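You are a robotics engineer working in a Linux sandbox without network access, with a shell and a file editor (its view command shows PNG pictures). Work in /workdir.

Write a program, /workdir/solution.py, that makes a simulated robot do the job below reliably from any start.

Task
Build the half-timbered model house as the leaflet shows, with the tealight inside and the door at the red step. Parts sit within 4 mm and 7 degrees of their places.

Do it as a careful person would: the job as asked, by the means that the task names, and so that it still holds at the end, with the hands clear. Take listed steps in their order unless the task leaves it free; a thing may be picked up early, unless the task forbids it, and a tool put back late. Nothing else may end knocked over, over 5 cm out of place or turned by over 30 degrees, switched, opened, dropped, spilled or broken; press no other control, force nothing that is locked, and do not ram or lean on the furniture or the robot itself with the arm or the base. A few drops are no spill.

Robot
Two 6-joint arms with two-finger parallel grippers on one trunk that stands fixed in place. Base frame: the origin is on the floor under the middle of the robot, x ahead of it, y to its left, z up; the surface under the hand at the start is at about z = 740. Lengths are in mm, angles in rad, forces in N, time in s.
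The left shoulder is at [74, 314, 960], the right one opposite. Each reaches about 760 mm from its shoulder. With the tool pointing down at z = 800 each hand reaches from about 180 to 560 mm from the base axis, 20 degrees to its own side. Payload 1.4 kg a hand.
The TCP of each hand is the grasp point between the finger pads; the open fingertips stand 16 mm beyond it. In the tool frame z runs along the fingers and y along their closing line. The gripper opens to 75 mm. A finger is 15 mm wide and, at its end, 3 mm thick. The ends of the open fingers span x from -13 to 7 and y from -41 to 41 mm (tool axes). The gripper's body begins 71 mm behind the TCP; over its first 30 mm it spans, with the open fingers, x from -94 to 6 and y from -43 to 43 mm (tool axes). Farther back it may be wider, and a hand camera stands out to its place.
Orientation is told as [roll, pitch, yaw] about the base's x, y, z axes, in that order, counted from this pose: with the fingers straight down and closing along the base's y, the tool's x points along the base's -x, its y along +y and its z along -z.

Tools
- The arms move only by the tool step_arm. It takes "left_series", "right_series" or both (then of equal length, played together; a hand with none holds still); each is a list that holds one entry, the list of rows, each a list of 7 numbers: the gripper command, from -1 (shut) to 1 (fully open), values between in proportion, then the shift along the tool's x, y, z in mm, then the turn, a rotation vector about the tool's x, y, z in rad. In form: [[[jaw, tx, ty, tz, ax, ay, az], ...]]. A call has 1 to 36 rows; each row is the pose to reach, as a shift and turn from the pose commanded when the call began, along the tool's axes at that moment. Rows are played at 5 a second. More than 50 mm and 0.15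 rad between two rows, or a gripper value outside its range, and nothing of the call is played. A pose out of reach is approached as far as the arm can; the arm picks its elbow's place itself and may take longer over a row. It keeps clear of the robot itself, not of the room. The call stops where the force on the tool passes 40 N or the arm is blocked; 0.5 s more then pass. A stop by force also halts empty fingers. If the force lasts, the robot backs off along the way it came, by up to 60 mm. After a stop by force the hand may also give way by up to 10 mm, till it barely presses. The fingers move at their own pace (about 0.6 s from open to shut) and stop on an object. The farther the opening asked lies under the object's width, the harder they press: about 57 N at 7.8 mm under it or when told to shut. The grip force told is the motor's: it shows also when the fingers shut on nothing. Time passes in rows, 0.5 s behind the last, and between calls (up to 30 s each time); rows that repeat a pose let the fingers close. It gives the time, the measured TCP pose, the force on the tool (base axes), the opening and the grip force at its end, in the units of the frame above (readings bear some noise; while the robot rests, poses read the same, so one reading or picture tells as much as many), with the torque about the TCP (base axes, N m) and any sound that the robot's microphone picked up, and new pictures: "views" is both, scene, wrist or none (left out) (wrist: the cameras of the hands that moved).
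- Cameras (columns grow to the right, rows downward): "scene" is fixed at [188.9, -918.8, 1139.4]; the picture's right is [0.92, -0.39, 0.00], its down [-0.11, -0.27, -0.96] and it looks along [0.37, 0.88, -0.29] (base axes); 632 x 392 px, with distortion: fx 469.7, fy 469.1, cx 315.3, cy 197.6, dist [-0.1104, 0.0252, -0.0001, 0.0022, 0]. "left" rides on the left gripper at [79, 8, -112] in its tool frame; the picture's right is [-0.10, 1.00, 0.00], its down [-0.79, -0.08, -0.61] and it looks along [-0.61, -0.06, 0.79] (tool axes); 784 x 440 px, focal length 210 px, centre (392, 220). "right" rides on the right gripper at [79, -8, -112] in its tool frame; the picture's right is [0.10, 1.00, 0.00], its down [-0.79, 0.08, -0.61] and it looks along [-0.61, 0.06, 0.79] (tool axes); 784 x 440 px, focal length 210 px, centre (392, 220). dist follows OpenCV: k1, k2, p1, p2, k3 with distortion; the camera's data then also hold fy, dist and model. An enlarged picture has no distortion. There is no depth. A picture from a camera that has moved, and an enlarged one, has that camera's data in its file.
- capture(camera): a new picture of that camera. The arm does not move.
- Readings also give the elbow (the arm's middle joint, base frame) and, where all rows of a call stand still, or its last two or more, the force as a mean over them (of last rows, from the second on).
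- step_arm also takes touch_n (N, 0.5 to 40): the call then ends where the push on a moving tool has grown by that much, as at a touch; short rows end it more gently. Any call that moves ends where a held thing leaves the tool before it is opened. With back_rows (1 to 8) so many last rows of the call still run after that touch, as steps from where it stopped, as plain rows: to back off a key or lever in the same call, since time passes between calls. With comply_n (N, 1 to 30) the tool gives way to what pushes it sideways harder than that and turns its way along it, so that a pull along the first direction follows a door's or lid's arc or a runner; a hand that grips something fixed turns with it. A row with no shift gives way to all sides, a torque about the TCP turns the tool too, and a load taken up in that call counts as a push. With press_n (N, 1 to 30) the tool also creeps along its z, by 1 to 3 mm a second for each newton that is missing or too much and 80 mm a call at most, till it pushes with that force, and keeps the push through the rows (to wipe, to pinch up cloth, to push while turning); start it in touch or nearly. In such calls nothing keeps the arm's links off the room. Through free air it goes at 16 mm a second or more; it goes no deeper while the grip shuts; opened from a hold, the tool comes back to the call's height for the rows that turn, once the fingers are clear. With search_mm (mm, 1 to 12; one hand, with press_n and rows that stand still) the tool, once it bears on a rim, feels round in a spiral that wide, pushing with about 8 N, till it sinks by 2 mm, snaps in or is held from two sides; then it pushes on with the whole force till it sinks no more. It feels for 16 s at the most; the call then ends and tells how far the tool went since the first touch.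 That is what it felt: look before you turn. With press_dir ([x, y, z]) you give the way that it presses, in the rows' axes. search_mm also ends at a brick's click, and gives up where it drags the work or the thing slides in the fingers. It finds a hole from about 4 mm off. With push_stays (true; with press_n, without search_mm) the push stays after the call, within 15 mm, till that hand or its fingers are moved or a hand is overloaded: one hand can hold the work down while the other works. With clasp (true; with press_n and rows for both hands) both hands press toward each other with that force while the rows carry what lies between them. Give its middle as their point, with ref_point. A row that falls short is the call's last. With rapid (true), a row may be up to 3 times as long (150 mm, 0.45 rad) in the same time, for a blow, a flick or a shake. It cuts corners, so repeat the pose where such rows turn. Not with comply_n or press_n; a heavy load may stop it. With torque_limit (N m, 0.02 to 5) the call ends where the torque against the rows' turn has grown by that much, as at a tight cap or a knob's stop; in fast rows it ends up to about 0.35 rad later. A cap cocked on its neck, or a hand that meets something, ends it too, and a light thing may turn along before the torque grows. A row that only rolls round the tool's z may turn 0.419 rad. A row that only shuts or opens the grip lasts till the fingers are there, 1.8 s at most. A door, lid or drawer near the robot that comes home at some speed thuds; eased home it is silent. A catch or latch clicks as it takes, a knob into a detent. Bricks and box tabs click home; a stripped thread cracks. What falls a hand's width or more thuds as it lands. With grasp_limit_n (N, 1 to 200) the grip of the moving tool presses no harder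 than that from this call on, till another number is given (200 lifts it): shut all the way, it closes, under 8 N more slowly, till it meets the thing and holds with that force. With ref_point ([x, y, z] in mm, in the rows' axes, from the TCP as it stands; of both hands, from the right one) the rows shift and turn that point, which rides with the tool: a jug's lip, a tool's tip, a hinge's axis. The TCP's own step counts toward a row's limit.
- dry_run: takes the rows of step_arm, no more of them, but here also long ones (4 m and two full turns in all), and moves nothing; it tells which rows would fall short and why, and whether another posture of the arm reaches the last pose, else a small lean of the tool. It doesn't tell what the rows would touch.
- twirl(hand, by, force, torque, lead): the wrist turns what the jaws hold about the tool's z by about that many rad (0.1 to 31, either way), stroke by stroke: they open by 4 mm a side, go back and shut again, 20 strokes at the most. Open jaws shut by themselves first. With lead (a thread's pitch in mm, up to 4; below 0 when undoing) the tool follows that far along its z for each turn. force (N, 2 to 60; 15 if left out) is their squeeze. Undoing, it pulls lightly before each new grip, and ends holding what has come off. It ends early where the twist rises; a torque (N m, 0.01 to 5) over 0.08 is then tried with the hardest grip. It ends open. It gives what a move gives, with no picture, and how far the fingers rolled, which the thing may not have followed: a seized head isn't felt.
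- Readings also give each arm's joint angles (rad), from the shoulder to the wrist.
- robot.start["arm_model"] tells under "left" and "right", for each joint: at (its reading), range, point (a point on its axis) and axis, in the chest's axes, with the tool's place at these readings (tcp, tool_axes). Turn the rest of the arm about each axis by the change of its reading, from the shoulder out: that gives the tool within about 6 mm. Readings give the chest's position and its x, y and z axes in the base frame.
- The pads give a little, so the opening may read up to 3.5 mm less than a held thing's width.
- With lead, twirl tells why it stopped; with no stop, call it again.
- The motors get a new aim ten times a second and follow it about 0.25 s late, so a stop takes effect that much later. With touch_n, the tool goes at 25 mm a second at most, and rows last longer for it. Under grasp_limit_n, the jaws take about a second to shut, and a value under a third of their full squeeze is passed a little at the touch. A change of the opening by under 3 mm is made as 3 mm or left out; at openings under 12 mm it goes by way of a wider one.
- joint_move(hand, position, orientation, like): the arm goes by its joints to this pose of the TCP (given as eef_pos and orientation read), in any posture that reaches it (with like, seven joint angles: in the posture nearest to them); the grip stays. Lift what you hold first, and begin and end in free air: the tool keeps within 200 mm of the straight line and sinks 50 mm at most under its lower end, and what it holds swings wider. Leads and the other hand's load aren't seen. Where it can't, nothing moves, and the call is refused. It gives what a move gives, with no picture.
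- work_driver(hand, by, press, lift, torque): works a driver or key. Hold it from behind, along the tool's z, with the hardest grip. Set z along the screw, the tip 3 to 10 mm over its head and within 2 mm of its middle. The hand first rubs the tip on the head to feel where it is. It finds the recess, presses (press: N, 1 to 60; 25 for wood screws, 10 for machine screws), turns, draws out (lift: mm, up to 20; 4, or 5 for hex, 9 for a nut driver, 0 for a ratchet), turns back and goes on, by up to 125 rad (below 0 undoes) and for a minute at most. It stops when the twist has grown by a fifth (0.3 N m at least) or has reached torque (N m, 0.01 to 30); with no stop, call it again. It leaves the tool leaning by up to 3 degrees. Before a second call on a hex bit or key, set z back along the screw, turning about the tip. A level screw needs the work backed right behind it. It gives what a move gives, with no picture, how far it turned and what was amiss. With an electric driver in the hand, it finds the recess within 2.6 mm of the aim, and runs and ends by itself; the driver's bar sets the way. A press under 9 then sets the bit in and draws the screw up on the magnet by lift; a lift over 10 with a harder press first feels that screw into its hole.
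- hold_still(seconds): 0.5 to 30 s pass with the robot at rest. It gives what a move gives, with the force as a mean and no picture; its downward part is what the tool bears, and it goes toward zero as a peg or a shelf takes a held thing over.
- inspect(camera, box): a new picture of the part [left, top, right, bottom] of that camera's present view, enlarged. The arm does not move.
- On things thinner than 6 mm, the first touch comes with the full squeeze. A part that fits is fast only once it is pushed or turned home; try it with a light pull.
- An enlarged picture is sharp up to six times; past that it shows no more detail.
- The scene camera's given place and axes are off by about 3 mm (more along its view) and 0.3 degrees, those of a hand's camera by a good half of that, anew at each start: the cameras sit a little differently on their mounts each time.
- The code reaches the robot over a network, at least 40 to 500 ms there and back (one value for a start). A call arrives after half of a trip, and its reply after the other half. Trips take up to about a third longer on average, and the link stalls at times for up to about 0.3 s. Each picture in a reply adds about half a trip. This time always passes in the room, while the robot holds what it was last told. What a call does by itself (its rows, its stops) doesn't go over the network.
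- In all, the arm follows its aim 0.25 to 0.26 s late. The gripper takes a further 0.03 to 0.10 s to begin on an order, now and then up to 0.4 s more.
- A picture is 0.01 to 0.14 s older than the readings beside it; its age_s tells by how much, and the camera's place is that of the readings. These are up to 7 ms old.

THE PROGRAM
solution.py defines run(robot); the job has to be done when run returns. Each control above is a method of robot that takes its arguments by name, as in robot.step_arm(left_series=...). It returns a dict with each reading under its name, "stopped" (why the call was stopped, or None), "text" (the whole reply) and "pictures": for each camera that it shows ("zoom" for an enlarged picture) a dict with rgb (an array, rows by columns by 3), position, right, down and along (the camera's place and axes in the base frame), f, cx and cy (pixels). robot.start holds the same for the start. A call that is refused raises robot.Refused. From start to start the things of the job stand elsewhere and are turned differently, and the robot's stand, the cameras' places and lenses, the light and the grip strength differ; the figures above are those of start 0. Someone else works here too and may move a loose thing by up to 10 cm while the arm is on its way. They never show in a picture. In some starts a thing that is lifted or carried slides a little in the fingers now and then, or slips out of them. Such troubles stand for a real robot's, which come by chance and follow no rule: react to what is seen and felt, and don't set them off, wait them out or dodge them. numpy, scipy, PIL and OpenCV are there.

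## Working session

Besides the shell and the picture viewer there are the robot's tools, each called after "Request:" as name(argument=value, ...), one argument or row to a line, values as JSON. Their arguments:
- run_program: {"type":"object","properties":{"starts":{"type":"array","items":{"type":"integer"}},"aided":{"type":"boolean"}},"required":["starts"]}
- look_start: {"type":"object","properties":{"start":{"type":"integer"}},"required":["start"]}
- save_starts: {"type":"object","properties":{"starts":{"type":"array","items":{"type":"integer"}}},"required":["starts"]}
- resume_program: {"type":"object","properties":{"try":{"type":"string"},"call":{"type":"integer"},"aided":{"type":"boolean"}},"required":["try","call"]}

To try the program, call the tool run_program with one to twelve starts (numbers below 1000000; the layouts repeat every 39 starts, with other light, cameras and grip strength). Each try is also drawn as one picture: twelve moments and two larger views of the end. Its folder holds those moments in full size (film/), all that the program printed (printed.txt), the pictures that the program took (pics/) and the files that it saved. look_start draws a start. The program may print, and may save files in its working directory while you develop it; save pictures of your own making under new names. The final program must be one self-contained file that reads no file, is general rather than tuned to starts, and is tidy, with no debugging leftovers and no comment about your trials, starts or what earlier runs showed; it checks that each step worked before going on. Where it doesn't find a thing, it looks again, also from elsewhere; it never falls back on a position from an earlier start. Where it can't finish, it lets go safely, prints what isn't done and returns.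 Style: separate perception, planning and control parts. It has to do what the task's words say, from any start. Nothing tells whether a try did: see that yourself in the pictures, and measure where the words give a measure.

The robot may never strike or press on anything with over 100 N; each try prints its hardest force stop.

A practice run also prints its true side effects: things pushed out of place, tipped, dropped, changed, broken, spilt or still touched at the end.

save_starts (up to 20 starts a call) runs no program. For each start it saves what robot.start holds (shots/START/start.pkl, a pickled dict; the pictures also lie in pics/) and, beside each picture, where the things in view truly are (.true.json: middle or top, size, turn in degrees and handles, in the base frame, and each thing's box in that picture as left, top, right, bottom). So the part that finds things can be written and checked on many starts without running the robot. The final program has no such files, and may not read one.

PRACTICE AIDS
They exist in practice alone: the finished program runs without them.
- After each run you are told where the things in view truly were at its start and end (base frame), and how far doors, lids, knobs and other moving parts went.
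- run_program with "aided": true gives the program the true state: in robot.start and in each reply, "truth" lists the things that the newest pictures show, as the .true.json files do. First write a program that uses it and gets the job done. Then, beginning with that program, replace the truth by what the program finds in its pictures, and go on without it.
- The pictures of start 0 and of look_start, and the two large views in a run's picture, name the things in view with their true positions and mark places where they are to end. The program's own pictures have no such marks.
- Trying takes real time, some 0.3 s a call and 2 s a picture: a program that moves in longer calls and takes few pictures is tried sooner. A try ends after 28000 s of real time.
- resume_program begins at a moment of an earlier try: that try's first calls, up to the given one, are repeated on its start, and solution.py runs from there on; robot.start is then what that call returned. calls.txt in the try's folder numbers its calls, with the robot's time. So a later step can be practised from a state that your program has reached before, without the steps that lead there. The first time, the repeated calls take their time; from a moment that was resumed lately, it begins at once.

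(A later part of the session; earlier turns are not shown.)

```bash
cd /workdir && cat src/30_vision.py src/35_search.py src/50_room.py
```

```text
# ======================================================================
# Perception: fitting a known shape to the edges in a picture
# ======================================================================

LOG_COLOURS = np.log(np.array(list(COLOURS.values()), float) + 10)


class Lens:
    """A pinhole camera; pixel coordinates count from the middle of the first pixel."""

    def __init__(self, f, centre, size):
        self.f, self.centre, self.size = f, centre, size

    def project(self, points):
        return self.f * points[..., :2] / np.maximum(points[..., 2:], 1e-3) + self.centre

    def rays(self, pixels):
        return np.c_[(pixels - self.centre) / self.f, np.ones(len(pixels))]

    def shows(self, pixels, margin=3):
        u, v = pixels[..., 0], pixels[..., 1]
        return (u > margin) & (v > margin) & (u < self.size[0] - 1 - margin) & (v < self.size[1] - 1 - margin)


class Picture(Lens):
    def __init__(self, data):
        self.rgb = np.ascontiguousarray(data["rgb"])
        super().__init__(float(data["f"]), np.array([data["cx"], data["cy"]]) - 0.5, np.array(self.rgb.shape[1::-1]))
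        axes = np.c_[data["right"], data["down"], data["along"]]
        self.told = pose(data["position"], Rotation.from_matrix(axes).as_matrix())
        self.light = cv2.GaussianBlur(self.rgb.astype(np.float32) + 10, (0, 0), 0.7)
        self.logs = np.log(self.light)


def sample(image, pixels):
    grid = np.ascontiguousarray(pixels, np.float32)
    return cv2.remap(image, grid, None, cv2.INTER_LINEAR, borderMode=cv2.BORDER_REPLICATE)


def cast_scene(scene, rays):
    """Depth and colour along camera rays, for shapes posed in the camera's frame."""
    depth = np.full(len(rays), np.inf)
    colour = np.full(len(rays), UNKNOWN)
    ways = unit(rays)
    for shape, place in scene:
        middle = apply(place, shape.middle)
        near = np.flatnonzero(middle @ middle - np.maximum(ways @ middle, 0) ** 2 < shape.radius ** 2)
        if len(near):
            reach, hit = shape.cast(inverse(place)[:3, 3], rays[near] @ place[:3, :3])
            first = reach < depth[near]
            depth[near[first]], colour[near[first]] = reach[first], hit[first]
    return depth, colour


class Edges:
    """The edge points of a group that a picture should show, and what it shows beside them."""

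    def __init__(self, picture, group, place, others, count=500):
        rows = group.outline
        sight = rows[:, :3] - inverse(place)[:3, 3]
        left, right = (sight * rows[:, 6:9]).sum(1) < 0, (sight * rows[:, 9:12]).sum(1) < 0
        sharp = (rows[:, 6:9] * rows[:, 9:12]).sum(1) < 0.85
        points = apply(place, rows[:, :3])
        keep = np.where(sharp, left | right, left ^ right) & (points[:, 2] > 25)
        keep &= picture.shows(picture.project(points))
        rows, points = rows[keep], points[keep]
        pixels = picture.project(points)
        along = picture.project(points + rows[:, 3:6] @ place[:3, :3].T * 0.1) - pixels
        lengths = np.linalg.norm(along, axis=1) * 10 * rows[:, 12]
        self.pitch = max(3.0, lengths.sum() / (2 * count))
        keep = np.diff(np.floor(np.r_[0, np.cumsum(lengths)] / self.pitch)) > 0
        rows, points, pixels, along = rows[keep], points[keep], pixels[keep], unit(along[keep])
        normals = np.c_[-along[:, 1], along[:, 0]]

        beside = np.vstack([pixels, pixels - 1.5 * normals, pixels + 1.5 * normals])
        depth, colour = cast_scene(group.posed(place) + others, picture.rays(beside))
        depth, colour = depth.reshape(3, -1), colour.reshape(3, -1)
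        before, after = (points[:, 2] / depth[1:] - 1) * picture.f
        printed = (colour[1] != colour[2]) & (np.abs(after - before) < 12)  # a print at a grazing angle tells nothing
        keep = (depth[0] > points[:, 2] - 0.4) & (printed | (np.abs(before + after) > 0.3))
        keep &= (colour[1:] != HAND).all(0)

        self.picture = picture
        self.rows, self.pixels, self.normals = rows[keep], pixels[keep], normals[keep]
        self.colours = colour[1:, keep]
        self.contrast = LOG_COLOURS[self.colours[1]] - LOG_COLOURS[self.colours[0]]
        self.contrast[(self.colours == UNKNOWN).any(0)] = 0
        points = points[keep]
        self.gradient = picture.f / points[:, 2:] * np.c_[
            self.normals, -(self.normals * points[:, :2]).sum(1) / points[:, 2]] @ place[:3, :3]
        self.jacobian = np.c_[self.gradient, np.cross(self.rows[:, :3], self.gradient)]
        self.jacobian[:, 5] *= not group.round_about_z
        self.trust = np.clip(np.linalg.norm(self.contrast, axis=1) / 0.6, 0.35, 1.0)

    def evidence(self, reach, near=False):
        """How much the picture looks like each edge, from -reach to reach pixels across it."""
        steps = np.arange(-reach - 2, reach + 3)
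        line = self.pixels[:, None] + steps[:, None] * self.normals[:, None]
        along = np.c_[self.normals[:, 1], -self.normals[:, 0]][:, None]
        profile = sum(sample(self.picture.light, line + k * along) for k in (-2.4, -1.2, 0, 1.2, 2.4))
        # A logarithm draws an edge toward its dark side, so an edge that is near gets one fixed scale.
        profile = profile / profile[:, reach - 2:reach + 7].mean(1, keepdims=True) if near else np.log(profile)
        change = profile[:, 2:] - profile[:, :-2]
        change = (change[:, :-2] + 2 * change[:, 1:-1] + change[:, 2:]) / 3

        # Shade changes brightness but not hue, so the two are judged apart.
        bright = change.mean(2)
        hue = change - bright[..., None]
        want_bright = self.contrast.mean(1)
        want_hue = self.contrast - want_bright[:, None]
        hue_size = np.linalg.norm(want_hue, axis=1)[:, None]
        hue_match = np.einsum("nkc,nc->nk", hue, unit(want_hue))
        sure = np.clip(np.abs(want_bright) / 0.6, 0, 1)[:, None]
        signed = bright * np.where(want_bright < 0, -1, 1)[:, None]
        strength = np.maximum(signed, -signed * (1 - sure))
        by_hue = np.clip(hue_size / 0.25, 0, 1)
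        strength = np.maximum(strength * (1 - 0.6 * by_hue) + 2.5 * by_hue * hue_match, 0)
        strength *= self.picture.shows(line[:, 2:-2], 1)
        return strength


def find_peaks(strength, most=4):
    """The strongest local maxima of each row: sub-pixel offsets from its middle, and merits."""
    a, b, c = strength[:, :-2], strength[:, 1:-1], strength[:, 2:]
    height = np.where((b > a) & (b >= c), b, 0)
    order = np.argsort(-height, axis=1)[:, :most]
    a, b, c, height = (np.take_along_axis(v, order, 1) for v in (a, b, c, height))
    offset = order + 1 - strength.shape[1] // 2 + 0.5 * (a - c) / np.minimum(a - 2 * b + c, -1e-6)
    merit = height ** 2 / (height ** 2 + 0.07 ** 2) * np.sqrt(height / (height[:, :1] + 1e-6))
    return np.where(height > 0, offset, 1e3), merit


def search_twist(edges, covariance, mean, rng):
    """The small motion that lays the most edges on the picture's, by a narrowing random search."""
    root = np.linalg.cholesky(covariance + 1e-12 * np.eye(6))
    sway = np.linalg.norm(edges.jacobian @ root, axis=1)
    reach = int(np.clip(3 * np.percentile(sway, 90) + 4, 6, 90))
    strength = edges.evidence(reach)
    crest = strength >= cv2.dilate(strength, np.ones((1, 5), np.uint8))
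    merit = np.where(crest, strength ** 2 / (strength ** 2 + 0.1 ** 2), 0) * edges.trust[:, None]
    pick = np.arange(0, len(merit), max(1, len(merit) // 220))
    merit, effect, start = merit[pick], edges.jacobian[pick] @ root, edges.jacobian[pick] @ mean
    sizes, axes = np.linalg.eigh(effect.T @ effect / len(pick))
    steps = np.arange(merit.shape[1])
    tries = rng.normal(size=(2500, 6)) * 1.15
    tries[0] = 0
    blur = max(1.2, np.median(sway) / 3.5)
    while True:
        field = np.zeros((len(merit), len(steps) + 2))
        for k in range(-int(2.5 * blur), int(2.5 * blur) + 1):
            moved = merit[:, np.clip(steps + k, 0, len(steps) - 1)]
            field[:, 1:-1] = np.maximum(field[:, 1:-1], moved * np.exp(-0.5 * (k / blur) ** 2))
        for _ in range(2):
            at = np.clip(np.rint(tries @ effect.T + start).astype(int) + reach + 1, 0, len(steps) + 1)
            score = field[np.arange(len(pick)), at].mean(1) - 0.004 * (tries ** 2).sum(1)
            best = tries[np.argsort(-score)[:60]]
            jitter = np.minimum(0.6 * blur / np.sqrt(np.maximum(sizes, 1e-9)), 0.45)
            tries = np.vstack([best, np.repeat(best, 14, 0) + rng.normal(size=(840, 6)) * jitter @ axes.T])
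        if blur <= 1.2:
            return mean + root @ best[0]
        blur = max(1.2, blur / 1.8)


class Fit:
    """A shape's pose in the camera's frame, with what the edges alone tell of it."""

    def __init__(self, place, edges=None, information=None, pull=None, quality=0.0):
        self.place, self.edges, self.quality = place, edges, quality
        self.information, self.pull = information, pull  # for a twist in the shape's frame
        self.count = 0 if edges is None else len(edges.pixels)


def fit_edges(picture, group, guess, covariance, others, start=None):
    """Refines a guessed pose in the camera's frame, where the others may hide parts of the group."""
    rng = np.random.default_rng(0)
    prior = np.linalg.inv(covariance + np.diag([1e-6] * 3 + [1e-10] * 3))
    place = guess if start is None else start

    for stage in range(2 if start is None else 0):
        edges = Edges(picture, group, place, others)
        if len(edges.pixels) < 12:
            return Fit(guess)
        room = covariance
        if stage:
            room = np.linalg.inv(prior + edges.jacobian.T @ edges.jacobian / len(edges.pixels) / 12)
        place = place @ twist_pose(search_twist(edges, room, np.zeros(6), rng))

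    for widths in ((2.5, 1.8, 1.3), (1.3, 1.0, 0.8), (0.8, 0.8, 0.8)):
        edges = Edges(picture, group, place, others)
        if len(edges.pixels) < 12:
            return Fit(guess)
        offsets, merits = find_peaks(edges.evidence(7, True))
        drift = pose_twist(inverse(guess) @ place)
        twist = np.zeros(6)
        for width in widths:
            miss = offsets - (edges.jacobian @ twist)[:, None]
            odds = merits * np.exp(-0.5 * (miss / width) ** 2)
            share = odds / (odds.sum(1, keepdims=True) + 0.12)
            weight = edges.trust * min(1.0, edges.pitch / 12) / max(0.5, width * 0.6) ** 2
            information = edges.jacobian.T @ (edges.jacobian * (weight * share.sum(1))[:, None])
            pull = edges.jacobian.T @ (weight * (share * offsets).sum(1))
            twist = np.linalg.solve(information + prior, pull - prior @ drift)
        place = place @ twist_pose(twist)
    edges.miss, edges.match = (share * miss).sum(1) / (share.sum(1) + 1e-9), share.sum(1)
    edges.found = (merits * np.exp(-0.5 * (miss / 1.2) ** 2)).max(1)
    quality = float(edges.found @ edges.trust / edges.trust.sum())
    return Fit(place, edges, information, pull - information @ twist, quality)
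# ======================================================================
# Perception: finding things on the table by their colours
# ======================================================================

# Redness, blueness and brightness (logarithms, against the table's), and how far each may stray.
TINTS = {
    TABLE: ((0.00, 0.00, -0.10), (0.06, 0.07, 0.80)),
    WOOD: ((0.37, -0.11, 0.24), (0.06, 0.06, 0.50)),
    STONE: ((0.20, 0.14, -0.11), (0.045, 0.05, 0.35)),
    RED: ((0.90, -0.01, -0.17), (0.11, 0.08, 0.40)),
    BRASS: ((0.42, -0.52, -0.10), (0.10, 0.25, 0.50)),
    DARK: ((0.35, -0.05, -1.00), (0.14, 0.16, 0.50)),
    TIMBER: ((0.37, 0.04, -0.53), (0.08, 0.07, 0.40)),
    PLASTER: ((0.19, 0.13, 0.55), (0.045, 0.06, 0.40)),
    BRICK: ((0.58, -0.04, -0.07), (0.11, 0.07, 0.45)),
    GREEN: ((-0.36, -0.10, -0.25), (0.12, 0.07, 0.45)),
    BLUE: ((-0.24, 0.70, 0.00), (0.14, 0.16, 0.45)),
    YELLOW: ((0.30, -0.28, 0.48), (0.07, 0.15, 0.45)),
    WAX: ((0.20, 0.07, 0.38), (0.045, 0.04, 0.50)),
}
HIDDEN_MATCH = np.uint8(80)  # what a point counts for where it can't be seen


def tints_of(logs):
    return np.stack([logs[..., 0] - logs[..., 1], logs[..., 2] - logs[..., 1], (logs[..., 0] + logs[..., 1] + logs[..., 2]) / 3], -1)


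def table_tint(picture):
    """The tint of the green table top, which takes out a camera's colour cast."""
    tints = tints_of(picture.logs[::4, ::4]).reshape(-1, 3)
    greenness = -tints[:, 0] - tints[:, 1]
    tint = np.median(tints[greenness >= np.percentile(greenness, 70)], 0)
    for _ in range(4):
        tint = np.median(tints[np.linalg.norm(tints[:, :2] - tint[:2], axis=1) < 0.12], 0)
    return tint


def silhouette(picture, bodies, grow=0):
    """The pixels that shapes cover, which are posed in the camera's frame."""
    mask = np.zeros(picture.size[::-1], np.uint8)
    for shape, place in bodies:
        for solid in shape.solids:
            corners = apply(place, solid.corners)
            if corners[:, 2].min() > 5:
                pixels = np.clip(picture.project(corners), -5000, 5000)
                cv2.fillConvexPoly(mask, cv2.convexHull(np.rint(pixels).astype(np.int32)), 1)
    return cv2.dilate(mask, np.ones((2 * grow + 1,) * 2, np.uint8)) > 0


class Template:
    """Coloured points on a group that rests on a floor, and bare floor around it."""

    def __init__(self, group, rest, period, count=150):
        rng = np.random.default_rng(0)
        skin = group.skin
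        points, normals = apply(rest, skin[:, :3]), skin[:, 3:6] @ rest[:3, :3].T
        odds = skin[:, 7] * (normals[:, 2] > -0.3) * np.where(normals[:, 2] > 0.5, 1.0, 0.6)
        for shape, place in group.posed(rest):
            odds *= shape.depths(apply(inverse(place), points + 0.3 * normals)).min(1) > 0
        colours = skin[:, 6].astype(int)
        odds /= np.sqrt(np.bincount(colours, odds)[colours] + 1e-9)
        chosen = np.searchsorted(np.cumsum(odds), (np.arange(count) + 0.5) / count * odds.sum())
        rim = cv2.convexHull(apply(rest, group.corners)[:, :2].astype(np.float32))[:, 0]
        sides = np.roll(rim, -1, 0) - rim
        lengths = np.linalg.norm(sides, axis=1)
        side = np.searchsorted(np.cumsum(lengths), (np.arange(count // 4) + 0.5) / (count // 4) * lengths.sum())
        outward = unit(np.c_[sides[side, 1], -sides[side, 0]])
        around = rim[side] + rng.random((len(side), 1)) * sides[side] + 7 * outward
        self.rest, self.period, self.count, self.floor = rest, period, count, apply(rest, group.corners)[:, 2].min()
        points = np.vstack([points[chosen], np.c_[around, np.full(len(side), self.floor)]])
        self.points = np.float32(np.c_[points, np.ones(len(points))])
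        self.normals = np.float32(np.vstack([normals[chosen], np.c_[outward, np.full(len(side), 0.3)]]))
        self.colours = np.int32(np.r_[colours[chosen], np.full(len(side), TABLE)])


class ColourView:
    """How well each pixel of a picture matches each colour of the kit, in 255ths."""

    def __init__(self, picture, tint):
        self.picture, self.camera, self.covered, self.clear, self.marks = picture, None, None, None, None
        tints = cv2.split(tints_of(picture.logs) - tint.astype(np.float32))
        self.match = np.zeros((len(COLOURS),) + tints[0].shape, np.uint8)
        for colour, (means, strays) in TINTS.items():
            miss = sum(np.square((tint - mean) / stray) for tint, mean, stray in zip(tints, means, strays))
            self.match[colour] = 255 * np.exp(-0.25 * miss)
        self.bare = cv2.morphologyEx(self.match[TABLE], cv2.MORPH_CLOSE, np.ones((3, 3), np.uint8)) > 60

    def beyond_table(self, boards):
        """The pixels outside the outline of the bare table and the boards on it."""
        seen = cv2.morphologyEx(np.uint8(self.bare), cv2.MORPH_OPEN, np.ones((13, 13), np.uint8)) | boards
        return cv2.fillConvexPoly(seen, cv2.convexHull(cv2.findNonZero(seen)), 1) == 0 if seen.any() else seen == 0

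    def aim(self, camera, covered, boards):
        """Takes the camera's pose, the pixels that are explained already, and those of boards that a part may lie on."""
        self.camera, self.covered = camera, covered | self.beyond_table(boards)
        self.clear = self.bare | boards & (np.maximum(self.match[WOOD], self.match[STONE]) > 90)
        self.match[TABLE] = 255 * self.clear
        marks = np.where(self.covered, HIDDEN_MATCH, self.match)
        marks[WOOD, boards] = HIDDEN_MATCH  # wood before wood tells nothing
        self.marks = np.pad(marks, ((0, 0), (1, 1), (1, 1)), constant_values=HIDDEN_MATCH)

    def scores(self, template, tries):
        """How well the template matches at each x, y and yaw."""
        cos, sin = np.cos(tries[:, 2]), np.sin(tries[:, 2])
        places = np.zeros((len(tries), 3, 4))
        places[:, 0, 0], places[:, 0, 1], places[:, 1, 0], places[:, 1, 1], places[:, 2, 2] = cos, -sin, sin, cos, 1
        places[:, :, 3] = np.c_[tries[:, :2], np.zeros(len(tries))] - self.camera[:3, 3]
        sight = np.einsum("nij,ni->nj", places[:, :, :3], unit(places[:, :, 3] + (0, 0, TABLE_Z)))
        weights = np.sqrt(np.maximum(np.float32(-sight) @ template.normals.T, 0))
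        (cx, cy), f = self.picture.centre + 1.5, self.picture.f
        lens = np.float32(np.array([[f, 0, cx], [0, f, cy], [0, 0, 1]]) @ self.camera[:3, :3].T @ places)
        u, v, depth = (lens[:, k] @ template.points.T for k in range(3))
        depth = np.maximum(depth, 1)
        _, height, width = self.marks.shape
        spots = np.clip(v / depth, 0, height - 1).astype(np.int32) * width + np.clip(u / depth, 0, width - 1).astype(np.int32)
        match = self.marks.ravel()[spots + template.colours * (height * width)] * weights
        on, around = (match[:, part].sum(1) / (255 * weights[:, part].sum(1) + 1e-6)
                      for part in (slice(template.count), slice(template.count, None)))
        return on * (0.3 + 0.7 * around)

    def seeds(self, template, rng):
        """Random poses that each lay one point of the template on a pixel of its colour."""
        bare = np.float32(self.clear[::2, ::2])
        amid_table = np.minimum(2 * cv2.blur(bare, (31, 31)), 1) ** 2 * (1 - bare)
        tries = []
        for colour in np.unique(template.colours[:template.count]):
            odds = np.cumsum(np.float32(self.match[colour, ::2, ::2]) ** 2 * amid_table * ~self.covered[::2, ::2], dtype=float)
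            points = np.repeat(template.points[template.colours == colour], 40, 0)
            spots = np.minimum(np.searchsorted(odds, rng.random(len(points)) * odds[-1]), len(odds) - 1)
            rays = self.picture.rays(2.0 * np.c_[spots % bare.shape[1], spots // bare.shape[1]]) @ self.camera[:3, :3].T
            reach = (points[:, 2] - self.camera[2, 3]) / np.minimum(rays[:, 2], -0.05)
            hits = self.camera[:2, 3] + rays[:, :2] * reach[:, None]
            yaws = rng.random(len(points)) * 2 * np.pi
            arms = (points[:, 0] + 1j * points[:, 1]) * np.exp(1j * yaws)
            tries.append(np.c_[hits[:, 0] - arms.real, hits[:, 1] - arms.imag, yaws])
        return np.vstack(tries)

    def search(self, template, allowed):
        """The best matching poses, among the positions that the function allows."""
        rng = np.random.default_rng(0)
        tries = self.seeds(template, rng)
        size = np.linalg.norm(template.points[:, :2], axis=1).max()
        for keep, step in ((24, 0.14), (14, 0.08), (10, 0.05), (8, 0.025), (6, 0.0)):
            tries = tries[allowed(np.c_[tries[:, :2], np.full(len(tries), template.floor)])]
            if not len(tries):
                return []
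            scores, best = self.scores(template, tries), []
            while len(best) < keep and scores.max() > 0:
                top = scores.argmax()
                best.append(np.r_[tries[top], scores[top]])
                turned = np.abs(wrap(tries[:, 2] - tries[top, 2], template.period))
                scores[np.hypot(*(tries[:, :2] - tries[top, :2]).T) + size * turned < 0.5 * size] = 0
            best = np.array(best).reshape(-1, 4)
            jitter = rng.normal(size=(50 * len(best), 3)) * step * np.array([size, size, 1.5])
            tries = np.vstack([best[:, :3], np.repeat(best[:, :3], 50, 0) + jitter])
        return [(score, flat_pose(x, y, 0, yaw) @ template.rest) for x, y, yaw, score in best]
# ======================================================================
# Planning: keeping clear of things
# ======================================================================

TRAVEL_GAP = 15.0
SPARE_GAP = 22.0  # on top of that, where it costs no long detour
LINK_GAP = 55.0
NEAR = 10.0  # clearances beyond this are all as good
PILLAR = Shape([prism(circle(65, sides=8), -110, 130, HAND)])
HAND_BERTH = Shape([block(-135, 140, -85, 85, -180, 55, HAND)])  # what each arm leaves to the other
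LINK_BERTH = Shape([prism(circle(88, sides=8), -88, 88, HAND)])
JOINT_WEIGHTS = np.array([450.0, 450.0, 350.0, 250.0, 200.0, 150.0])  # mm of travel for one rad


def raise_to_top(heights, shape, place):
    """Raises a height map to the top of a shape."""
    for solid in shape.solids:
        corners = apply(place, solid.corners)
        (i0, j0), (i1, j1) = cells_of(corners.min(0) - CELL), cells_of(corners.max(0) + CELL) + 1
        normals = solid.planes[:, :3] @ place[:3, :3].T
        offsets = solid.planes[:, 3] + normals @ place[:3, 3] + 0.55 * CELL * np.hypot(*normals[:, :2].T)
        rise = np.where(np.abs(normals[:, 2]) < 1e-6, 1e-6, normals[:, 2])
        levels = (offsets - MAP_POINTS[i0:i1, j0:j1] @ normals[:, :2].T) / rise
        top = levels[..., rise > 0].min(-1, initial=corners[:, 2].max())
        bottom = levels[..., rise < 0].max(-1, initial=corners[:, 2].min())
        heights[i0:i1, j0:j1] = np.maximum(heights[i0:i1, j0:j1], np.where(top >= bottom, top, 0))


def probe_depth(probing, probed, places):
    """How near the edges of one shape, at these poses in another's frame, come to that other."""
    points = apply(places, probing.probes).reshape(-1, 3)
    points = points[((points > probed.low - NEAR) & (points < probed.high + NEAR)).all(1)]
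    return probed.depths(points).min() if len(points) else NEAR


def clearance(movers, tools, bodies, enough=0.0):
    """How near shapes that ride on the tool come to the bodies, over these poses of the tool; exact down to enough."""
    least = NEAR
    for shape, inner in movers:
        places = tools @ inner
        corners = apply(places, shape.corners)
        low, high = corners.min((0, 1)) - NEAR, corners.max((0, 1)) + NEAR
        for body in bodies:
            if (body.low < high).all() and (body.high > low).all():
                within = body.back @ places
                least = min(least, probe_depth(shape, body.shape, within), probe_depth(body.shape, shape, inverse(within)))
                if least < enough:
                    return least
    return least


def cover_of(movers):
    return np.vstack([apply(inner, shape.cover) for shape, inner in movers])


class Body:
    """A shape that stands still."""

    def __init__(self, shape, place):
        self.shape, self.place, self.back = shape, place, inverse(place)
        corners = apply(place, shape.corners)
        self.low, self.high = corners.min(0), corners.max(0)


class Room:
    """What one arm has to keep clear of: exactly near things, and by height maps on the way.

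    In a tight spot, the usual clearances near things are cut by an allowance.
    """

    def __init__(self, hand, floor, bodies, heights=None, allowance=0.0):
        self.hand, self.floor, self.bodies, self.allowance = hand, floor, bodies, allowance
        self.heights = floor.copy() if heights is None else heights
        for body in bodies if heights is None else ():
            raise_to_top(self.heights, body.shape, body.place)

    def including(self, body):
        heights = self.heights.copy()
        raise_to_top(heights, body.shape, body.place)
        return Room(self.hand, self.floor, self.bodies + [body], heights, self.allowance)

    def tightness(self, distance, least):
        return np.inf if distance < least - self.allowance else 1.5 * max(0.0, 1 - distance / NEAR) ** 2

    def hand_ceiling(self):
        heights = self.heights.copy()
        raise_to_top(heights, PILLAR, pose(arm_base(self.hand.side)))
        return cv2.dilate(heights, disc(TRAVEL_GAP)) + TRAVEL_GAP

    def link_ceiling(self):
        return cv2.dilate(self.heights, disc(LINK_GAP)) + LINK_GAP

    def link_headroom(self, points):
        balls = link_balls(points)
        return (balls[..., 2] - look_up(self.link_ceiling, balls)).min(-1)

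    def headroom(self, q, cover):
        """How far the arm, and these points on its tool, stay above what travel has to clear."""
        points, _, tools = chain(q, self.hand.side)
        moved = apply(tools, cover)
        return np.minimum((moved[..., 2] - look_up(self.hand_ceiling, moved)).min(-1), self.link_headroom(points))

    def floor_clearance(self, movers, tools):
        moved = apply(tools, cover_of(movers))
        corners = apply(tools, np.vstack([apply(inner, shape.corners) for shape, inner in movers]))
        return min((moved[..., 2] - look_up(self.floor, moved)).min(), corners[..., 2].min() - TABLE_Z)

    def way_to_free_air(self, tool, guided, direction, cover, least):
        """Offsets that lead the tool by a guided shift, and then along a direction, into free air."""
        first = np.linspace(0, 1, 2 + int(np.linalg.norm(guided) / 15))[:, None] * guided
        offsets = np.vstack([first, guided + np.arange(6, 220, 6)[:, None] * direction])
        q = joints_for(shifted(tool, offsets), self.hand.side)
        within = np.cumprod(joint_room(self.hand.reading_for(q)) > 0).sum()
        earliest = len(first) - 1 + int(np.ceil(least / 6))
        if within <= earliest:
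            return None
        free = np.flatnonzero(self.headroom(q[earliest:within], cover) >= 0)
        if not len(free) or self.link_headroom(chain(q[0], self.hand.side)[0]) < -8:
            return None
        return offsets[:earliest + free[0] + 1], len(first) - 1

    def stopovers(self, start, goal, rng):
        """Postures through which a route may lead: some over each of its ends, and some at random."""
        side, nodes = self.hand.side, []
        for end in (start, goal):
            tool = forward(end, side)
            outward = unit((tool[:3, 3] - arm_base(side)) * (1, 1, 0))
            offsets = [UP * rise + outward * reach for rise in (40, 90, 150, 220) for reach in (0, -0.7 * rise, 0.5 * rise)]
            nodes += list(joints_for(shifted(tool, offsets), side)) + list(end - np.outer((0.12, 0.3, 0.5), np.eye(6)[1]))
        shares = np.clip(rng.uniform(-0.4, 1.4, (120, 1)), 0, 1)
        jitter = rng.normal(size=(120, 6)) * [0.15, 0.2, 0.3, 0.3, 0.15, 0.2] + [0, -0.45, 0.1, 0.05, 0, 0]
        nodes = np.vstack([nodes, start + shares * (goal - start) + jitter * rng.uniform(0.4, 1.5, (120, 1))])
        return np.clip(nodes, JOINT_LOW + 0.1, JOINT_HIGH - 0.1)

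    def route(self, start, goal, cover, rng):
        """Corners of a path in joint angles, and how deep it dips below the travel clearance."""
        ends = np.array([start, goal])
        allowance = np.minimum(self.headroom(ends, cover), 0)

        def dips(a, b):
            """How far a straight piece lies under the clearance that it needs, and under the one it should have."""
            for spacing in (45, 12):
                q = np.linspace(a, b, int(np.linalg.norm((b - a) * JOINT_WEIGHTS) / spacing) + 3)
                from_ends = np.linalg.norm((q[:, None] - ends) * JOINT_WEIGHTS, axis=2)
                wanted = [np.where(from_ends < 50, allowance, 0).min(1) - 1, np.minimum(0.2 * from_ends.min(1) - 6, SPARE_GAP)]
                lack = np.maximum(wanted - self.headroom(q, cover), 0).max(1)
                if lack[0] > 0:
                    break
            return lack

        if dips(start, goal).max() < 3:
            return [start, goal], 0.0
        nodes = self.stopovers(start, goal, rng)
        nodes = np.vstack([ends, nodes[self.headroom(nodes, cover) > 8][:60]])
        lengths = np.linalg.norm((nodes[:, None] - nodes) * JOINT_WEIGHTS, axis=2) + 30
        known = {}
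        while True:
            previous = dijkstra(lengths, indices=1, return_predecessors=True)[1]
            path = [0]
            while path[-1] != 1:
                path.append(previous[path[-1]])
            edges = [tuple(sorted(edge)) for edge in zip(path, path[1:])]
            fresh = [edge for edge in edges if edge not in known]
            if not fresh:
                return list(nodes[path]), max(known[edge][0] for edge in edges)
            for i, j in fresh:
                known[i, j] = dips(nodes[i], nodes[j])
                lengths[i, j] = lengths[j, i] = lengths[i, j] + known[i, j] @ (400, 8)
```

```bash
cd /workdir && cat dev/hook.py dev/state.py dev/ed.py; sed -n 200,280p src/56_shove.py
```

```text
# ---------------- development only: logging ----------------
import pickle as _pickle, time as _time, traceback as _tb, os as _os, builtins as _bi
class _P(_pickle.Pickler):
    def persistent_id(s,o): return o.name if isinstance(o,Kind) else '#'+o.__name__ if isinstance(o,type) and o.__module__==Kind.__module__ else None
class _Dev: t=0.0; n=0; pics=0; calls=[]; builder=None; out=None; snap=True; truth=None; said=[]
def _tr(*a):
    _Dev.out.write(f'{_Dev.t:6.1f} c{_Dev.n:<4d}'+' '.join(str(x) for x in a)+'\n'); _Dev.out.flush()
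def print(*a): _tr('PRINT',*a); _Dev.said.append(f'{_Dev.t:.0f}s '+' '.join(map(str,a)))
def _v(x,d=1): return '['+' '.join(f'{a:.{d}f}' for a in x)+']'
def _tw(T): t=pose_twist(T); return _v(t[:3])+_v(t[3:]/DEG)
def _f(p): return '(%.0f,%.0f,%.0f y%.0f)'%(*p[:3,3],yaw_of(p)/DEG)
class _Proxy:
    def __init__(s,r): s._r=r; s.start=r.start; s.Refused=r.Refused
    def __getattr__(s,name):
        def call(**k):
            try: r=getattr(s._r,name)(**k)
            except s.Refused as e: _tr('REFUSED',name,e); raise
            _Dev.n+=1; _Dev.t=r.get('time_s',_Dev.t)
            if r.get('truth'): _Dev.truth=r['truth']
            if r.get('stopped'): _tr('STOPPED',r['stopped'])
            snd=[l for l in r.get('text','').split('\n') if 'sound' in l.lower() or 'heard' in l.lower()]
            if snd: _tr('SOUND',snd)
            if name=='inspect': _Dev.last=r['pictures']['zoom']
            _Dev.calls.append(dict(n=_Dev.n,name=name,args=k,reply={a:b for a,b in r.items() if a!='pictures'}))
            return r
        return call
def _wrap(cls,name,before=None,after=None):
    f=getattr(cls,name)
    def g(*a,**k):
        if before: before(*a,**k)
        r=f(*a,**k)
        if after: after(r,*a,**k)
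        return r
    setattr(cls,name,g)
def _snap(v,c,box):
    _Dev.pics+=1
    if _Dev.snap:
        _os.makedirs('snap',exist_ok=True); d=dict(_Dev.last); d['rgb']=cv2.imencode('.png',d['rgb'],[cv2.IMWRITE_PNG_COMPRESSION,1])[1]
        with open(f'snap/{_Dev.n:04d}.pkl','wb') as f: _P(f).dump((c.world,c.hand.name,d,_Dev.truth))
    _tr('  view',c.hand.name,f'zoom {v.picture.f/210:.1f}')
_wrap(Camera,'view',after=_snap)
_wrap(Arm,'send',after=lambda r,a,*x,**k:_Dev.calls[-1].update(side=a.hand.name,command=joints_for(a.command,a.hand.side),read=a.hand.read_joints,true=a.hand.joints,sag=a.support))
def _fit(fit,s,v,t,cov=None):
    if _Dev.job.planner.ground is not None:
        _tr(f'    fit {t.kind.name} q{fit.quality:.2f} n{fit.count}',_tw(inverse(t.pose)@v.hand.camera.pose@fit.place),'' if cov is None else 'wide')
_wrap(Sight,'fit',after=_fit)
_wrap(Arm,'settle',after=lambda r,a,tool,point=(0,0,0),*x,**k:_tr('  settle miss',_v(apply(a.hand.pose,point)-apply(tool,point)),_v(rot_log(a.hand.pose[:3,:3]@tool[:3,:3].T)/DEG),'sag',_v(a.support)))
def _pressed(r,a,tools,force,point=(0,0,0)):
    rep=_Dev.calls[-1]['reply']; _Dev.calls[-1]['press']=force
    if not _Dev.job.crew.held(a.hand): _tr('  push',_v(force[-1]),'miss',_v(apply(a.hand.pose,point)-apply(tools[-1],point)),_v(rot_log(a.hand.pose[:3,:3]@tools[-1][:3,:3].T)/DEG,0),'F',rep[a.hand.name+'_force'])
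_wrap(Arm,'press',after=_pressed)
_wrap(Insertion,'lower',after=lambda r,i,h,f=0:_tr('  press',len(h),f'to {h[-1]:.1f} f{f}',_tw(i.offset),'aim',_v(i.aside[:2]),_v(i.trim[:2]),'w',i.arm.hand.opening))
_wrap(Arm,'set_jaw',after=lambda r,a,o,**k:_tr('  jaw',f'{o:.0f} ->',a.hand.opening,'grip',_Dev.calls[-1]['reply'].get(a.hand.name+'_grasp_force')))
_wrap(Arm,'glide',after=lambda r,a,*t,**k:_tr('  glide miss',_v(a.hand.pose[:3,3]-t[-1][:3,3]),'w',a.hand.opening))
_wrap(Arm,'travel',after=lambda r,a,c,*x,**k:_tr('  travel',a.hand.name,len(c),_v(a.hand.pose[:3,3],0),'w',a.hand.opening))
_wrap(Room,'route',after=lambda r,*a:r[1]>0 and _tr('  ROUTE DIP %.0f'%r[1]))
_wrap(Job,'__init__',after=lambda r,b,robot:setattr(_Dev,'job',b))
def _dump(name):
    j=_Dev.job; g=j.planner.ground; o,g.outlooks=g.outlooks,[]
    with open(name,'wb') as f: _P(f).dump((j.world,g))
    g.outlooks=o
def _surveyed(r,b):
    _tr('SURVEY',*[t.kind.name[:6]+_f(t.pose) for t in b.world.things if t.support is None]); _dump('world.pkl')
_wrap(Lookout,'survey',after=_surveyed)
_wrap(Lookout,'search',before=lambda l,t,*a:_tr('SEARCH',t.kind.name,_f(t.pose)),after=lambda r,l,t,*a:_tr('FOUND',t.kind.name,_f(t.pose),'up',_v(t.pose[2,:3])))
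def _sh(b,s): _Dev.meant=s.thing.pose@s.path[-1]; _tr('SHOVE',s.thing.kind.name,s.hand.name,_f(s.thing.pose),'->',_f(_Dev.meant),f'lean {np.arccos(-s.tools[0][2,2])/DEG:.0f}')
_wrap(Builder,'shove',before=_sh,after=lambda r,b,s:_tr('SHOVED',_f(s.thing.pose),'off',_v((s.thing.pose-_Dev.meant)[:2,3],0),'%.0f'%(yaw_of(inverse(_Dev.meant)@s.thing.pose)/DEG)))
_wrap(Builder,'take',before=lambda b,t,k:_tr('TAKE',t.kind.name,k.hand.name,_f(t.pose),f'cost {k.cost:.1f} lean {np.arccos(-(t.pose@k.station)[2,2])/DEG:.0f} slack {gap(k.grip,k.station)[1]/DEG:.0f}','grip',_v(apply(k.grip,(0,0,PAD))),f'cpu {_time.process_time():.0f}'))
_wrap(Builder,'set_down',before=lambda b,t,s:_tr('SET',t.kind.name,_f(s.goal.pose),f'cost {s.cost:.1f} lean {np.arccos(-(s.goal.pose@inverse(t.place))[2,2])/DEG:.0f}','' if s.goal.final else 'REST'),after=lambda r,b,t,s:_tr('DONE',t.kind.name,_tw(inverse(s.goal.pose)@t.pose)))
_wrap(Lookout,'sight_work',after=lambda r,b,h,t,g,*a:_tr('  work',_tw(inverse(b.world.seat_pose(t.kind,g))@t.pose),'seat',_v((inverse(g.pose)@b.world.seat_pose(t.kind,g))[:2,3]),'sd',_v(np.sqrt(np.diag(b.world.doubt(t,g.support)))*[1,1,1,57,57,57],2)))
def _state(j,*a):
    """the state before each move, for resume_program"""
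    _os.makedirs('state',exist_ok=True); g=j.planner.ground; o,g.outlooks=g.outlooks,[]
    arms={h.name:{k:v for k,v in vars(a).items() if k not in('robot','world','hand')} for h,a in j.crew.arms.items()}
    cams={h.name:(c.mount,c.full.f,c.full.centre,c.full.size) for h,c in j.crew.cameras.items()}
    with open(f'state/{_Dev.n:04d}.pkl','wb') as f: _P(f).dump((j.world,g if _Dev.ground_saved!=len(o) else None,j.planner.waiting,arms,cams))
    _Dev.ground_saved=len(o); g.outlooks=o
_Dev.ground_saved=False
_wrap(Job,'attempt',before=_state)
_run=run
def run(robot):
    _Dev.out=open('trace.txt','w')
    try: _run(_Proxy(robot))
    except Exception: _tr(_tb.format_exc()); _Dev.said.append(_tb.format_exc()[-400:])
    finally:
        _pickle.dump(_Dev.calls,open('calls.pkl','wb'))
        _tr('END'); _bi.print(f'built {sum(t.built for t in _Dev.job.world.things)} t {_Dev.t:.0f} pics {_Dev.pics} cpu {_time.process_time():.0f}',' | '.join(_Dev.said).replace('Setback: the ','')[-330:])
exec(open('/workdir/dev/snap.py').read().split("if __name__")[0])
def state(d,n=None):
    """planner as it was before the step at call n (None: the last)"""
    fs=sorted(glob.glob(f'/workdir/{d}/state/*.pkl')); f=fs[-1] if n is None else f'/workdir/{d}/state/{n:04d}.pkl'
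    W,_,waiting,arms,cams=U(open(f,'rb')).load(); G=next(g for x in fs[::-1] if x<=f and (g:=U(open(x,'rb')).load()[1])); G.outlooks=[]
    PL=Planner(W); PL.ground=G; PL.waiting=waiting; return W,PL
def fp(p): return '(%.0f,%.0f,%.0f y%.0f)'%(*p[:3,3],yaw_of(p)/DEG)
def why(PL,t,goals):
    for tk in PL.takings(t):
        ok=np.flatnonzero(np.isfinite(tk.costs)); good=[k for k in ok[:80] if np.isfinite(tk.check(k).cost)]
        print(t.kind.name,fp(t.pose),tk.room.hand.name,'rough',len(ok),'approach',sum(np.isfinite(x.approach.cost) for x in tk.checked.values()),'good',[(int(k),round(tk.costs[k],1)) for k in good][:8])
        for g in goals:
            S=Settings(tk.room,t.kind,g); ok=np.argwhere(np.isfinite(S.costs))[:80]; good=[(int(k),round(S.costs[u,k],1)) for u,k in ok if np.isfinite(S.check(u,k).cost)]
            print('   set',fp(g.pose),'rough',len(ok),'entry',sum(np.isfinite(x.entry.cost) for x in S.checked.values()),good[:8])
def goals_of(W,kind): return [Goal(W.things[0],pl,kind.depth,True) for st in LEAFLET for k,pl in st if k is kind]
def edit(f,*pairs):
    f='/workdir/'+f; s=open(f).read()
    for a,b in pairs:
        assert s.count(a)==1,(f,a,s.count(a))
        s=s.replace(a,b)
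    open(f,'w').write(s)
def swap(f,start,end,new):
    """replaces from the line holding start up to (not including) the line holding end"""
    f='/workdir/'+f; s=open(f).read(); assert s.count(start)==1,(start,s.count(start)); i=s.rfind('\n',0,s.index(start))+1
    j=len(s) if end is None else s.rfind('\n',0,s.index(end,i+len(start)))+1
    open(f,'w').write(s[:i]+new+s[j:])
    kind, rooms = thing.kind, [planner.room(hand, [thing]) for hand in planner.world.hands]
    shoves, leeway = shoves_for(kind), Leeway(planner.free_table(planner.standing([thing]), 0), kind)
    least_gap = min(leeway.at(spot_of(thing.pose), yaw_of(thing.pose)) - 3, 15)
    queue, order, seen = [], itertools.count(), set()

    def taking_cost(place):
        return min(Takings(room, kind, place, 0.0).least_cost() for room in rooms)

    def go_on_from(place, effort, first):
        spots, yaws = spot_of(place) + np.exp(1j * yaw_of(place)) * shoves.spots[:, 2::2], yaw_of(place) + shoves.yaws[:, 2::2]
        gaps = leeway.at(spots, yaws).min(1)
        numbers = np.flatnonzero(gaps >= least_gap)
        efforts = effort + shoves.efforts(numbers, gaps[numbers])
        for number, after, ease in zip(numbers, efforts, rough_ease(rooms, kind, place @ shoves.paths[numbers, -1])):
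            heapq.heappush(queue, (after + ease, next(order), after, place, number, first))

    present, best = taking_cost(thing.pose), None
    least = min(np.inf if stuck else present, OUT_OF_REACH + remoteness(thing.pose))
    go_on_from(thing.pose, 0.7, None)
    for _ in range(MOST_FETCH_TRIES):
        if not queue or queue[0][0] > least or len(seen) > MOST_FETCH_PLACES:
            break
        _, _, effort, before, number, first = heapq.heappop(queue)
        place = before @ shoves.paths[number, -1]
        key = pose_key(spot_of(place), yaw_of(place) * (not kind.shape.round_about_z))
        if key not in seen and (shove := hand_for_shove(rooms, thing, before, number, pusher)):
            seen.add(key)
            go_on_from(place, effort, first or shove)
            taking = taking_cost(place)
            cost = effort + min(taking if taking < present - 1 else np.inf, OUT_OF_REACH + remoteness(place))
            if cost < least:
                best = first or shove
                least = best.cost = cost
    return best


class Raking:
    """A hand takes a post, and shoves a part with it."""

    def __init__(self, thing, post, taking):
        self.thing, self.post, self.taking = thing, post, taking


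def plan_raking(planner, thing):
    """How to bring a part nearer that the fingers can't get at; None if no post helps."""
    grips, ways, best = grips_for(CORNER_POST), {}, (np.inf, None)
    for post in planner.world.things:
        if post.kind is CORNER_POST and post.known and not post.built:
            for takings, number in itertools.product(planner.takings(post), np.flatnonzero(grips.plain & (grips.pads[:, 2] > 65))):
                if np.isfinite(takings.costs[number]) and np.isfinite((taking := takings.check(number)).cost):
                    ways.setdefault((taking.hand, round(taking.grip[2, 0], 2)), []).append(Raking(thing, post, taking))
    for raking in (min(alike, key=lambda each: each.taking.cost) for alike in ways.values()):
        if shove := plan_fetch(planner, thing, Pusher(raking.taking.hand, CORNER_POST, inverse(raking.taking.grip))):
            best = min(best, (shove.cost + raking.taking.cost, raking), key=lambda each: each[0])
    return best[1]


def plan_unblocking(planner, thing):
    """A move that takes a loose part out from between an arm and a part that it can't get at; None if there is none."""
    spot = thing.pose[:3, 3]
    home = min((arm_base(hand.side) - spot for hand in planner.world.hands), key=np.linalg.norm)
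    lane = Body(LANE, flat_pose(*spot[:2], TABLE_Z, np.arctan2(home[1], home[0])))
    loose = [each for each in planner.loose_parts()
             if each is not thing and clearance([(each.kind.hull, np.eye(4))], each.pose[None], [lane]) < 0]
    for each in sorted(loose, key=lambda each: gap(each.pose, thing.pose)[0]):
        if move := planner.clearing(each, [lane]) or plan_fetch(planner, each):
            return move
    return None


def plan_move(planner, things, goals):
    """The next move toward having one of some like parts at one of the goals; None if there is none."""
    for allowance in (0.0, TIGHT_ALLOWANCE):
        planner.allowance = allowance
        if transfer := planner.next_transfer(things, goals):
            return transfer.taking.cost > AWKWARD and plan_fetch(planner, transfer.thing) or transfer
        moves = (plan(planner, thing) for plan in (functools.partial(plan_fetch, stuck=True), plan_raking, plan_unblocking)
                 for thing in things)
        if move := next(filter(None, moves), None):
            return move
    return None
```

```bash
cd /workdir && cat dev/snap.py; grep -E "SHOVE|TAKE|SET|PRINT|SEARCH|FOUND|STOPPED|DONE" runs/025_start180/trace.txt | cut -c1-150 | uniq -f2 | tail -n 32; ls runs | tail -n 30 | tr '\n' ' '
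```

```text
exec(open('/workdir/dev/plan.py').read().split("def lean")[0])
def snap(run,n):
    n=min((int(f[-8:-4]) for f in glob.glob(f'/workdir/runs/{run}/snap/*.pkl')),key=lambda k:abs(k-n-.1))
    W,name,d,truth=U(open(f'/workdir/runs/{run}/snap/{n:04d}.pkl','rb')).load()
    d['rgb']=cv2.imdecode(d['rgb'],1); h=[h for h in W.hands if h.name==name][0]
    return W,h,View(Picture(d),h),truth
def wire(im,v,W,things=None,col=(0,255,255),sc=1):
    S=Sight(W); cam=v.hand.camera
    for t in things or W.things:
        e=Edges(v.picture,Group([(t.kind.shape,np.eye(4))]),inverse(cam.pose)@t.pose,S.bodies(cam,[t])+[(TABLE_TOP,inverse(cam.pose))],900)
        for p in e.pixels: cv2.circle(im,tuple(int(a) for a in np.rint(((p+.5)*sc-.5)*8)),4,col,-1,cv2.LINE_AA,3)
    return im
if __name__=='__main__':
    ims=[]; run=sys.argv[1]
    for a in sys.argv[2:]:
        raw=a.endswith('r'); n=int(a.rstrip('r')); W,h,v,tr=snap(run,n); im=show(v.picture)
        if not raw: wire(im,v,W)
        cv2.putText(im,f'{n}',(5,20),0,.7,(255,255,255),2); ims.append(im)
    tile(ims,2)
 979.3 c485 PRINT Setback: the plinth isn't where it was.
 979.3 c485 SEARCH plinth (354,144,740 y177)
 979.3 c487 FOUND plinth (358,138,740 y177) up [0.0 0.0 1.0]
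 979.3 c487 SET brick panel (283,142,764 y87) cost 0.6 lean 10 
 992.0 c491 PRINT Setback: the plinth isn't where it was.
 992.0 c491 SEARCH plinth (358,138,740 y177)
 992.0 c493 FOUND plinth (358,141,740 y177) up [0.0 -0.0 1.0]
 992.0 c493 SET brick panel (556,307,743 y-91) cost 0.3 lean 10 REST
1035.9 c512 DONE brick panel [-0.1 0.1 0.0][0.0 0.0 0.2]
1035.9 c512 TAKE brick panel left (556,306,743 y-91) cost 0.4 lean 10 slack 0 grip [0.0 0.0 62.0] cpu 175
1050.8 c521 SET brick panel (283,144,764 y87) cost 0.6 lean 10 
1061.5 c525 PRINT Setback: the plinth isn't where it was.
1061.5 c525 SEARCH plinth (358,141,740 y177)
1073.1 c530 FOUND plinth (354,143,740 y177) up [0.0 0.0 1.0]
1073.1 c530 SET brick panel (279,146,764 y87) cost 0.5 lean 10 
1084.2 c533 PRINT Setback: the plinth isn't where it was.
1084.2 c533 SEARCH plinth (354,143,740 y177)
1084.2 c535 FOUND plinth (359,137,740 y177) up [0.0 0.0 1.0]
1084.2 c535 SET brick panel (284,141,764 y87) cost 0.5 lean 10 
1098.4 c539 PRINT Setback: the plinth isn't where it was.
1098.4 c539 SEARCH plinth (359,137,740 y177)
1109.9 c544 FOUND plinth (353,142,740 y177) up [0.0 0.0 1.0]
1109.9 c544 SET brick panel (556,306,743 y-91) cost 0.3 lean 10 REST
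1155.8 c567 DONE brick panel [0.2 -0.0 0.0][-0.2 -0.1 -0.1]
1155.8 c567 TAKE brick panel left (555,305,743 y-92) cost 0.4 lean 10 slack 0 grip [0.0 0.0 62.0] cpu 193
1170.5 c576 SET brick panel (278,146,764 y87) cost 0.6 lean 10 
1181.2 c580 PRINT Setback: the plinth isn't where it was.
1181.2 c580 SEARCH plinth (353,142,740 y177)
1181.2 c582 FOUND plinth (356,140,740 y177) up [0.0 0.0 1.0]
1181.2 c582 SET brick panel (555,306,743 y-92) cost 0.3 lean 10 REST
1300.6 c640 DONE brick panel [-0.4 0.3 0.0][-0.1 -0.4 0.0]
1306.1 c641 PRINT Not built in: brick panel, window panel, door panel, timber frame, gable, gable, ridge beam, roof half, roof half, chimney.
021_start141 021_start143 021_start148 021_start149 021_start150 021_start154 021_start155 022_start127 022_start135 022_start149 022_start150 023_start127 023_start135 023_start150 024_start127 024_start135 024_start149 025_start159 025_start161 025_start166 025_start171 025_start174 025_start178 025_start180 025_start182 025_start183 025_start188 025_start189 025_start191 026_start183 
```

```bash
cd /workdir && grep -vE "view|settle|travel" runs/025_start180/trace.txt | awk '$1>900 && $1<1000' | cut -c1-130 | tail -n 62; python3 dev/snap.py 025_start180 485 491
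```

```text
 927.2 c463     fit brick panel q0.57 n398 [-0.1 0.0 0.4][-0.2 -0.1 -0.1] 
 927.2 c463     fit brick panel q0.56 n397 [0.2 0.1 0.9][-0.2 -0.2 -0.2] wide
 927.2 c463 DONE brick panel [-0.3 0.0 0.0][-0.2 -0.1 -0.1]
 927.2 c463 TAKE brick panel left (556,307,743 y-91) cost 0.4 lean 10 slack 0 grip [0.0 0.0 62.0] cpu 159
 931.6 c466     fit panel rack q0.80 n600 [-0.0 0.1 -0.7][0.1 0.1 -0.1] 
 931.6 c466     fit panel rack q0.80 n600 [-0.0 0.1 -0.7][0.1 0.1 -0.1] wide
 931.6 c466     fit brick panel q0.61 n368 [0.4 -0.7 0.4][-0.5 -0.2 0.0] 
 934.4 c467   glide miss [-2.3 -2.1 2.3] w 30.1
 935.7 c469     fit panel rack q0.81 n586 [-2.2 -0.3 -0.3][-0.0 0.1 0.2] 
 935.7 c469     fit panel rack q0.81 n586 [-2.2 -0.3 -0.3][-0.0 0.1 0.2] wide
 935.7 c469     fit brick panel q0.58 n385 [-0.4 -0.2 0.1][-0.1 0.3 -0.0] 
 942.8 c472   jaw 0 -> 5.0 grip 58.0
 944.6 c473   glide miss [0.2 1.6 -0.0] w 5.0
 944.6 c473 SET brick panel (278,146,764 y87) cost 0.6 lean 10 
 956.2 c477     fit plinth q0.45 n523 [1.9 1.8 2.7][0.6 -0.6 0.1] 
 956.2 c477     fit plinth q0.45 n523 [2.2 1.6 3.5][0.4 -0.7 -0.1] wide
 956.2 c477 PRINT Setback: the plinth isn't where it was.
 956.2 c477 SEARCH plinth (353,142,740 y177)
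 956.2 c479     fit plinth q0.40 n520 [-0.2 -0.7 2.2][0.6 -0.5 -1.5] wide
 956.2 c479     fit plinth q0.30 n544 [0.6 -0.1 1.5][-0.6 0.3 -2.2] wide
 956.2 c479     fit plinth q0.31 n525 [-1.6 1.2 1.7][-0.4 0.2 -0.2] wide
 956.2 c479     fit plinth q0.39 n511 [2.3 -2.2 3.7][0.5 -0.1 0.8] wide
 956.2 c479     fit plinth q0.27 n408 [2.0 0.5 -1.1][0.5 0.7 1.2] wide
 956.2 c479     fit plinth q0.22 n470 [-2.0 -0.3 -0.1][-0.7 -0.5 1.5] wide
 968.4 c482     fit plinth q0.55 n523 [2.3 5.9 -0.2][0.8 -0.3 0.6] wide
 968.4 c482     fit plinth q0.36 n549 [-2.5 -6.0 0.1][-0.9 0.4 0.7] wide
 968.4 c482     fit plinth q0.38 n543 [1.3 7.1 0.5][-0.8 0.4 0.4] wide
 968.4 c482     fit plinth q0.55 n524 [-1.5 -7.3 -0.2][0.8 -0.3 0.4] wide
 968.4 c482 FOUND plinth (354,144,740 y177) up [0.0 0.0 1.0]
 968.4 c482 SET brick panel (279,148,764 y87) cost 0.6 lean 10 
 979.3 c485     fit plinth q0.45 n524 [1.5 0.2 2.9][0.2 -0.6 0.3] 
 979.3 c485     fit plinth q0.46 n517 [1.4 0.3 2.8][0.2 -0.6 0.3] wide
 979.3 c485 PRINT Setback: the plinth isn't where it was.
 979.3 c485 SEARCH plinth (354,144,740 y177)
 979.3 c487     fit plinth q0.40 n514 [-0.1 -2.9 2.0][0.3 -0.4 -1.9] wide
 979.3 c487     fit plinth q0.29 n536 [0.6 3.0 1.6][-0.4 0.4 -2.1] wide
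 979.3 c487     fit plinth q0.30 n537 [-1.9 1.8 1.8][-0.3 0.4 0.4] wide
 979.3 c487     fit plinth q0.41 n519 [2.3 -2.0 2.2][0.3 -0.5 1.0] wide
 979.3 c487     fit plinth q0.55 n458 [1.7 2.3 1.1][-0.0 -0.3 -2.8] wide
 979.3 c487     fit plinth q0.35 n469 [-2.3 -3.0 2.6][0.3 0.2 -2.9] wide
 979.3 c487     fit plinth q0.28 n430 [1.2 -0.2 -1.3][0.6 0.3 0.2] wide
 979.3 c487     fit plinth q0.24 n484 [-1.1 0.3 -1.0][-0.7 -0.2 0.3] wide
 979.3 c487     fit plinth q0.40 n516 [6.2 -5.4 2.7][0.2 -0.5 0.1] 
 979.3 c487 FOUND plinth (358,138,740 y177) up [0.0 0.0 1.0]
 979.3 c487 SET brick panel (283,142,764 y87) cost 0.6 lean 10 
 992.0 c491     fit plinth q0.46 n519 [6.7 -3.5 2.5][0.4 -0.4 0.0] 
 992.0 c491     fit plinth q0.46 n513 [6.6 -3.6 2.4][0.3 -0.5 -0.0] wide
 992.0 c491 PRINT Setback: the plinth isn't where it was.
 992.0 c491 SEARCH plinth (358,138,740 y177)
 992.0 c493     fit plinth q0.41 n515 [1.5 -1.9 2.3][0.2 -0.5 -2.0] wide
 992.0 c493     fit plinth q0.32 n535 [-1.4 1.8 1.7][-0.4 0.5 -2.2] wide
 992.0 c493     fit plinth q0.31 n534 [-0.8 1.9 1.1][-0.2 -0.0 0.5] wide
 992.0 c493     fit plinth q0.42 n516 [1.2 -2.9 1.8][0.2 -0.5 1.6] wide
 992.0 c493     fit plinth q0.54 n437 [4.2 4.6 4.2][-0.4 -0.3 -2.1] wide
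 992.0 c493     fit plinth q0.34 n452 [-4.7 -5.1 5.2][0.3 0.3 -2.0] wide
 992.0 c493     fit plinth q0.27 n417 [5.4 3.1 -2.2][0.4 0.1 -0.7] wide
 992.0 c493     fit plinth q0.25 n468 [-5.2 -3.0 -3.5][-0.8 0.1 -0.0] wide
 992.0 c493     fit plinth q0.36 n448 [-9.7 -0.9 5.7][0.5 0.2 0.1] wide
 992.0 c493     fit plinth q0.51 n445 [9.2 0.5 4.6][-0.4 -0.3 0.0] wide
 992.0 c493     fit plinth q0.41 n513 [6.3 -1.1 2.1][0.4 -0.5 -0.2] 
 992.0 c493 FOUND plinth (358,141,740 y177) up [0.0 -0.0 1.0]
 992.0 c493 SET brick panel (556,307,743 y-91) cost 0.3 lean 10 REST
```

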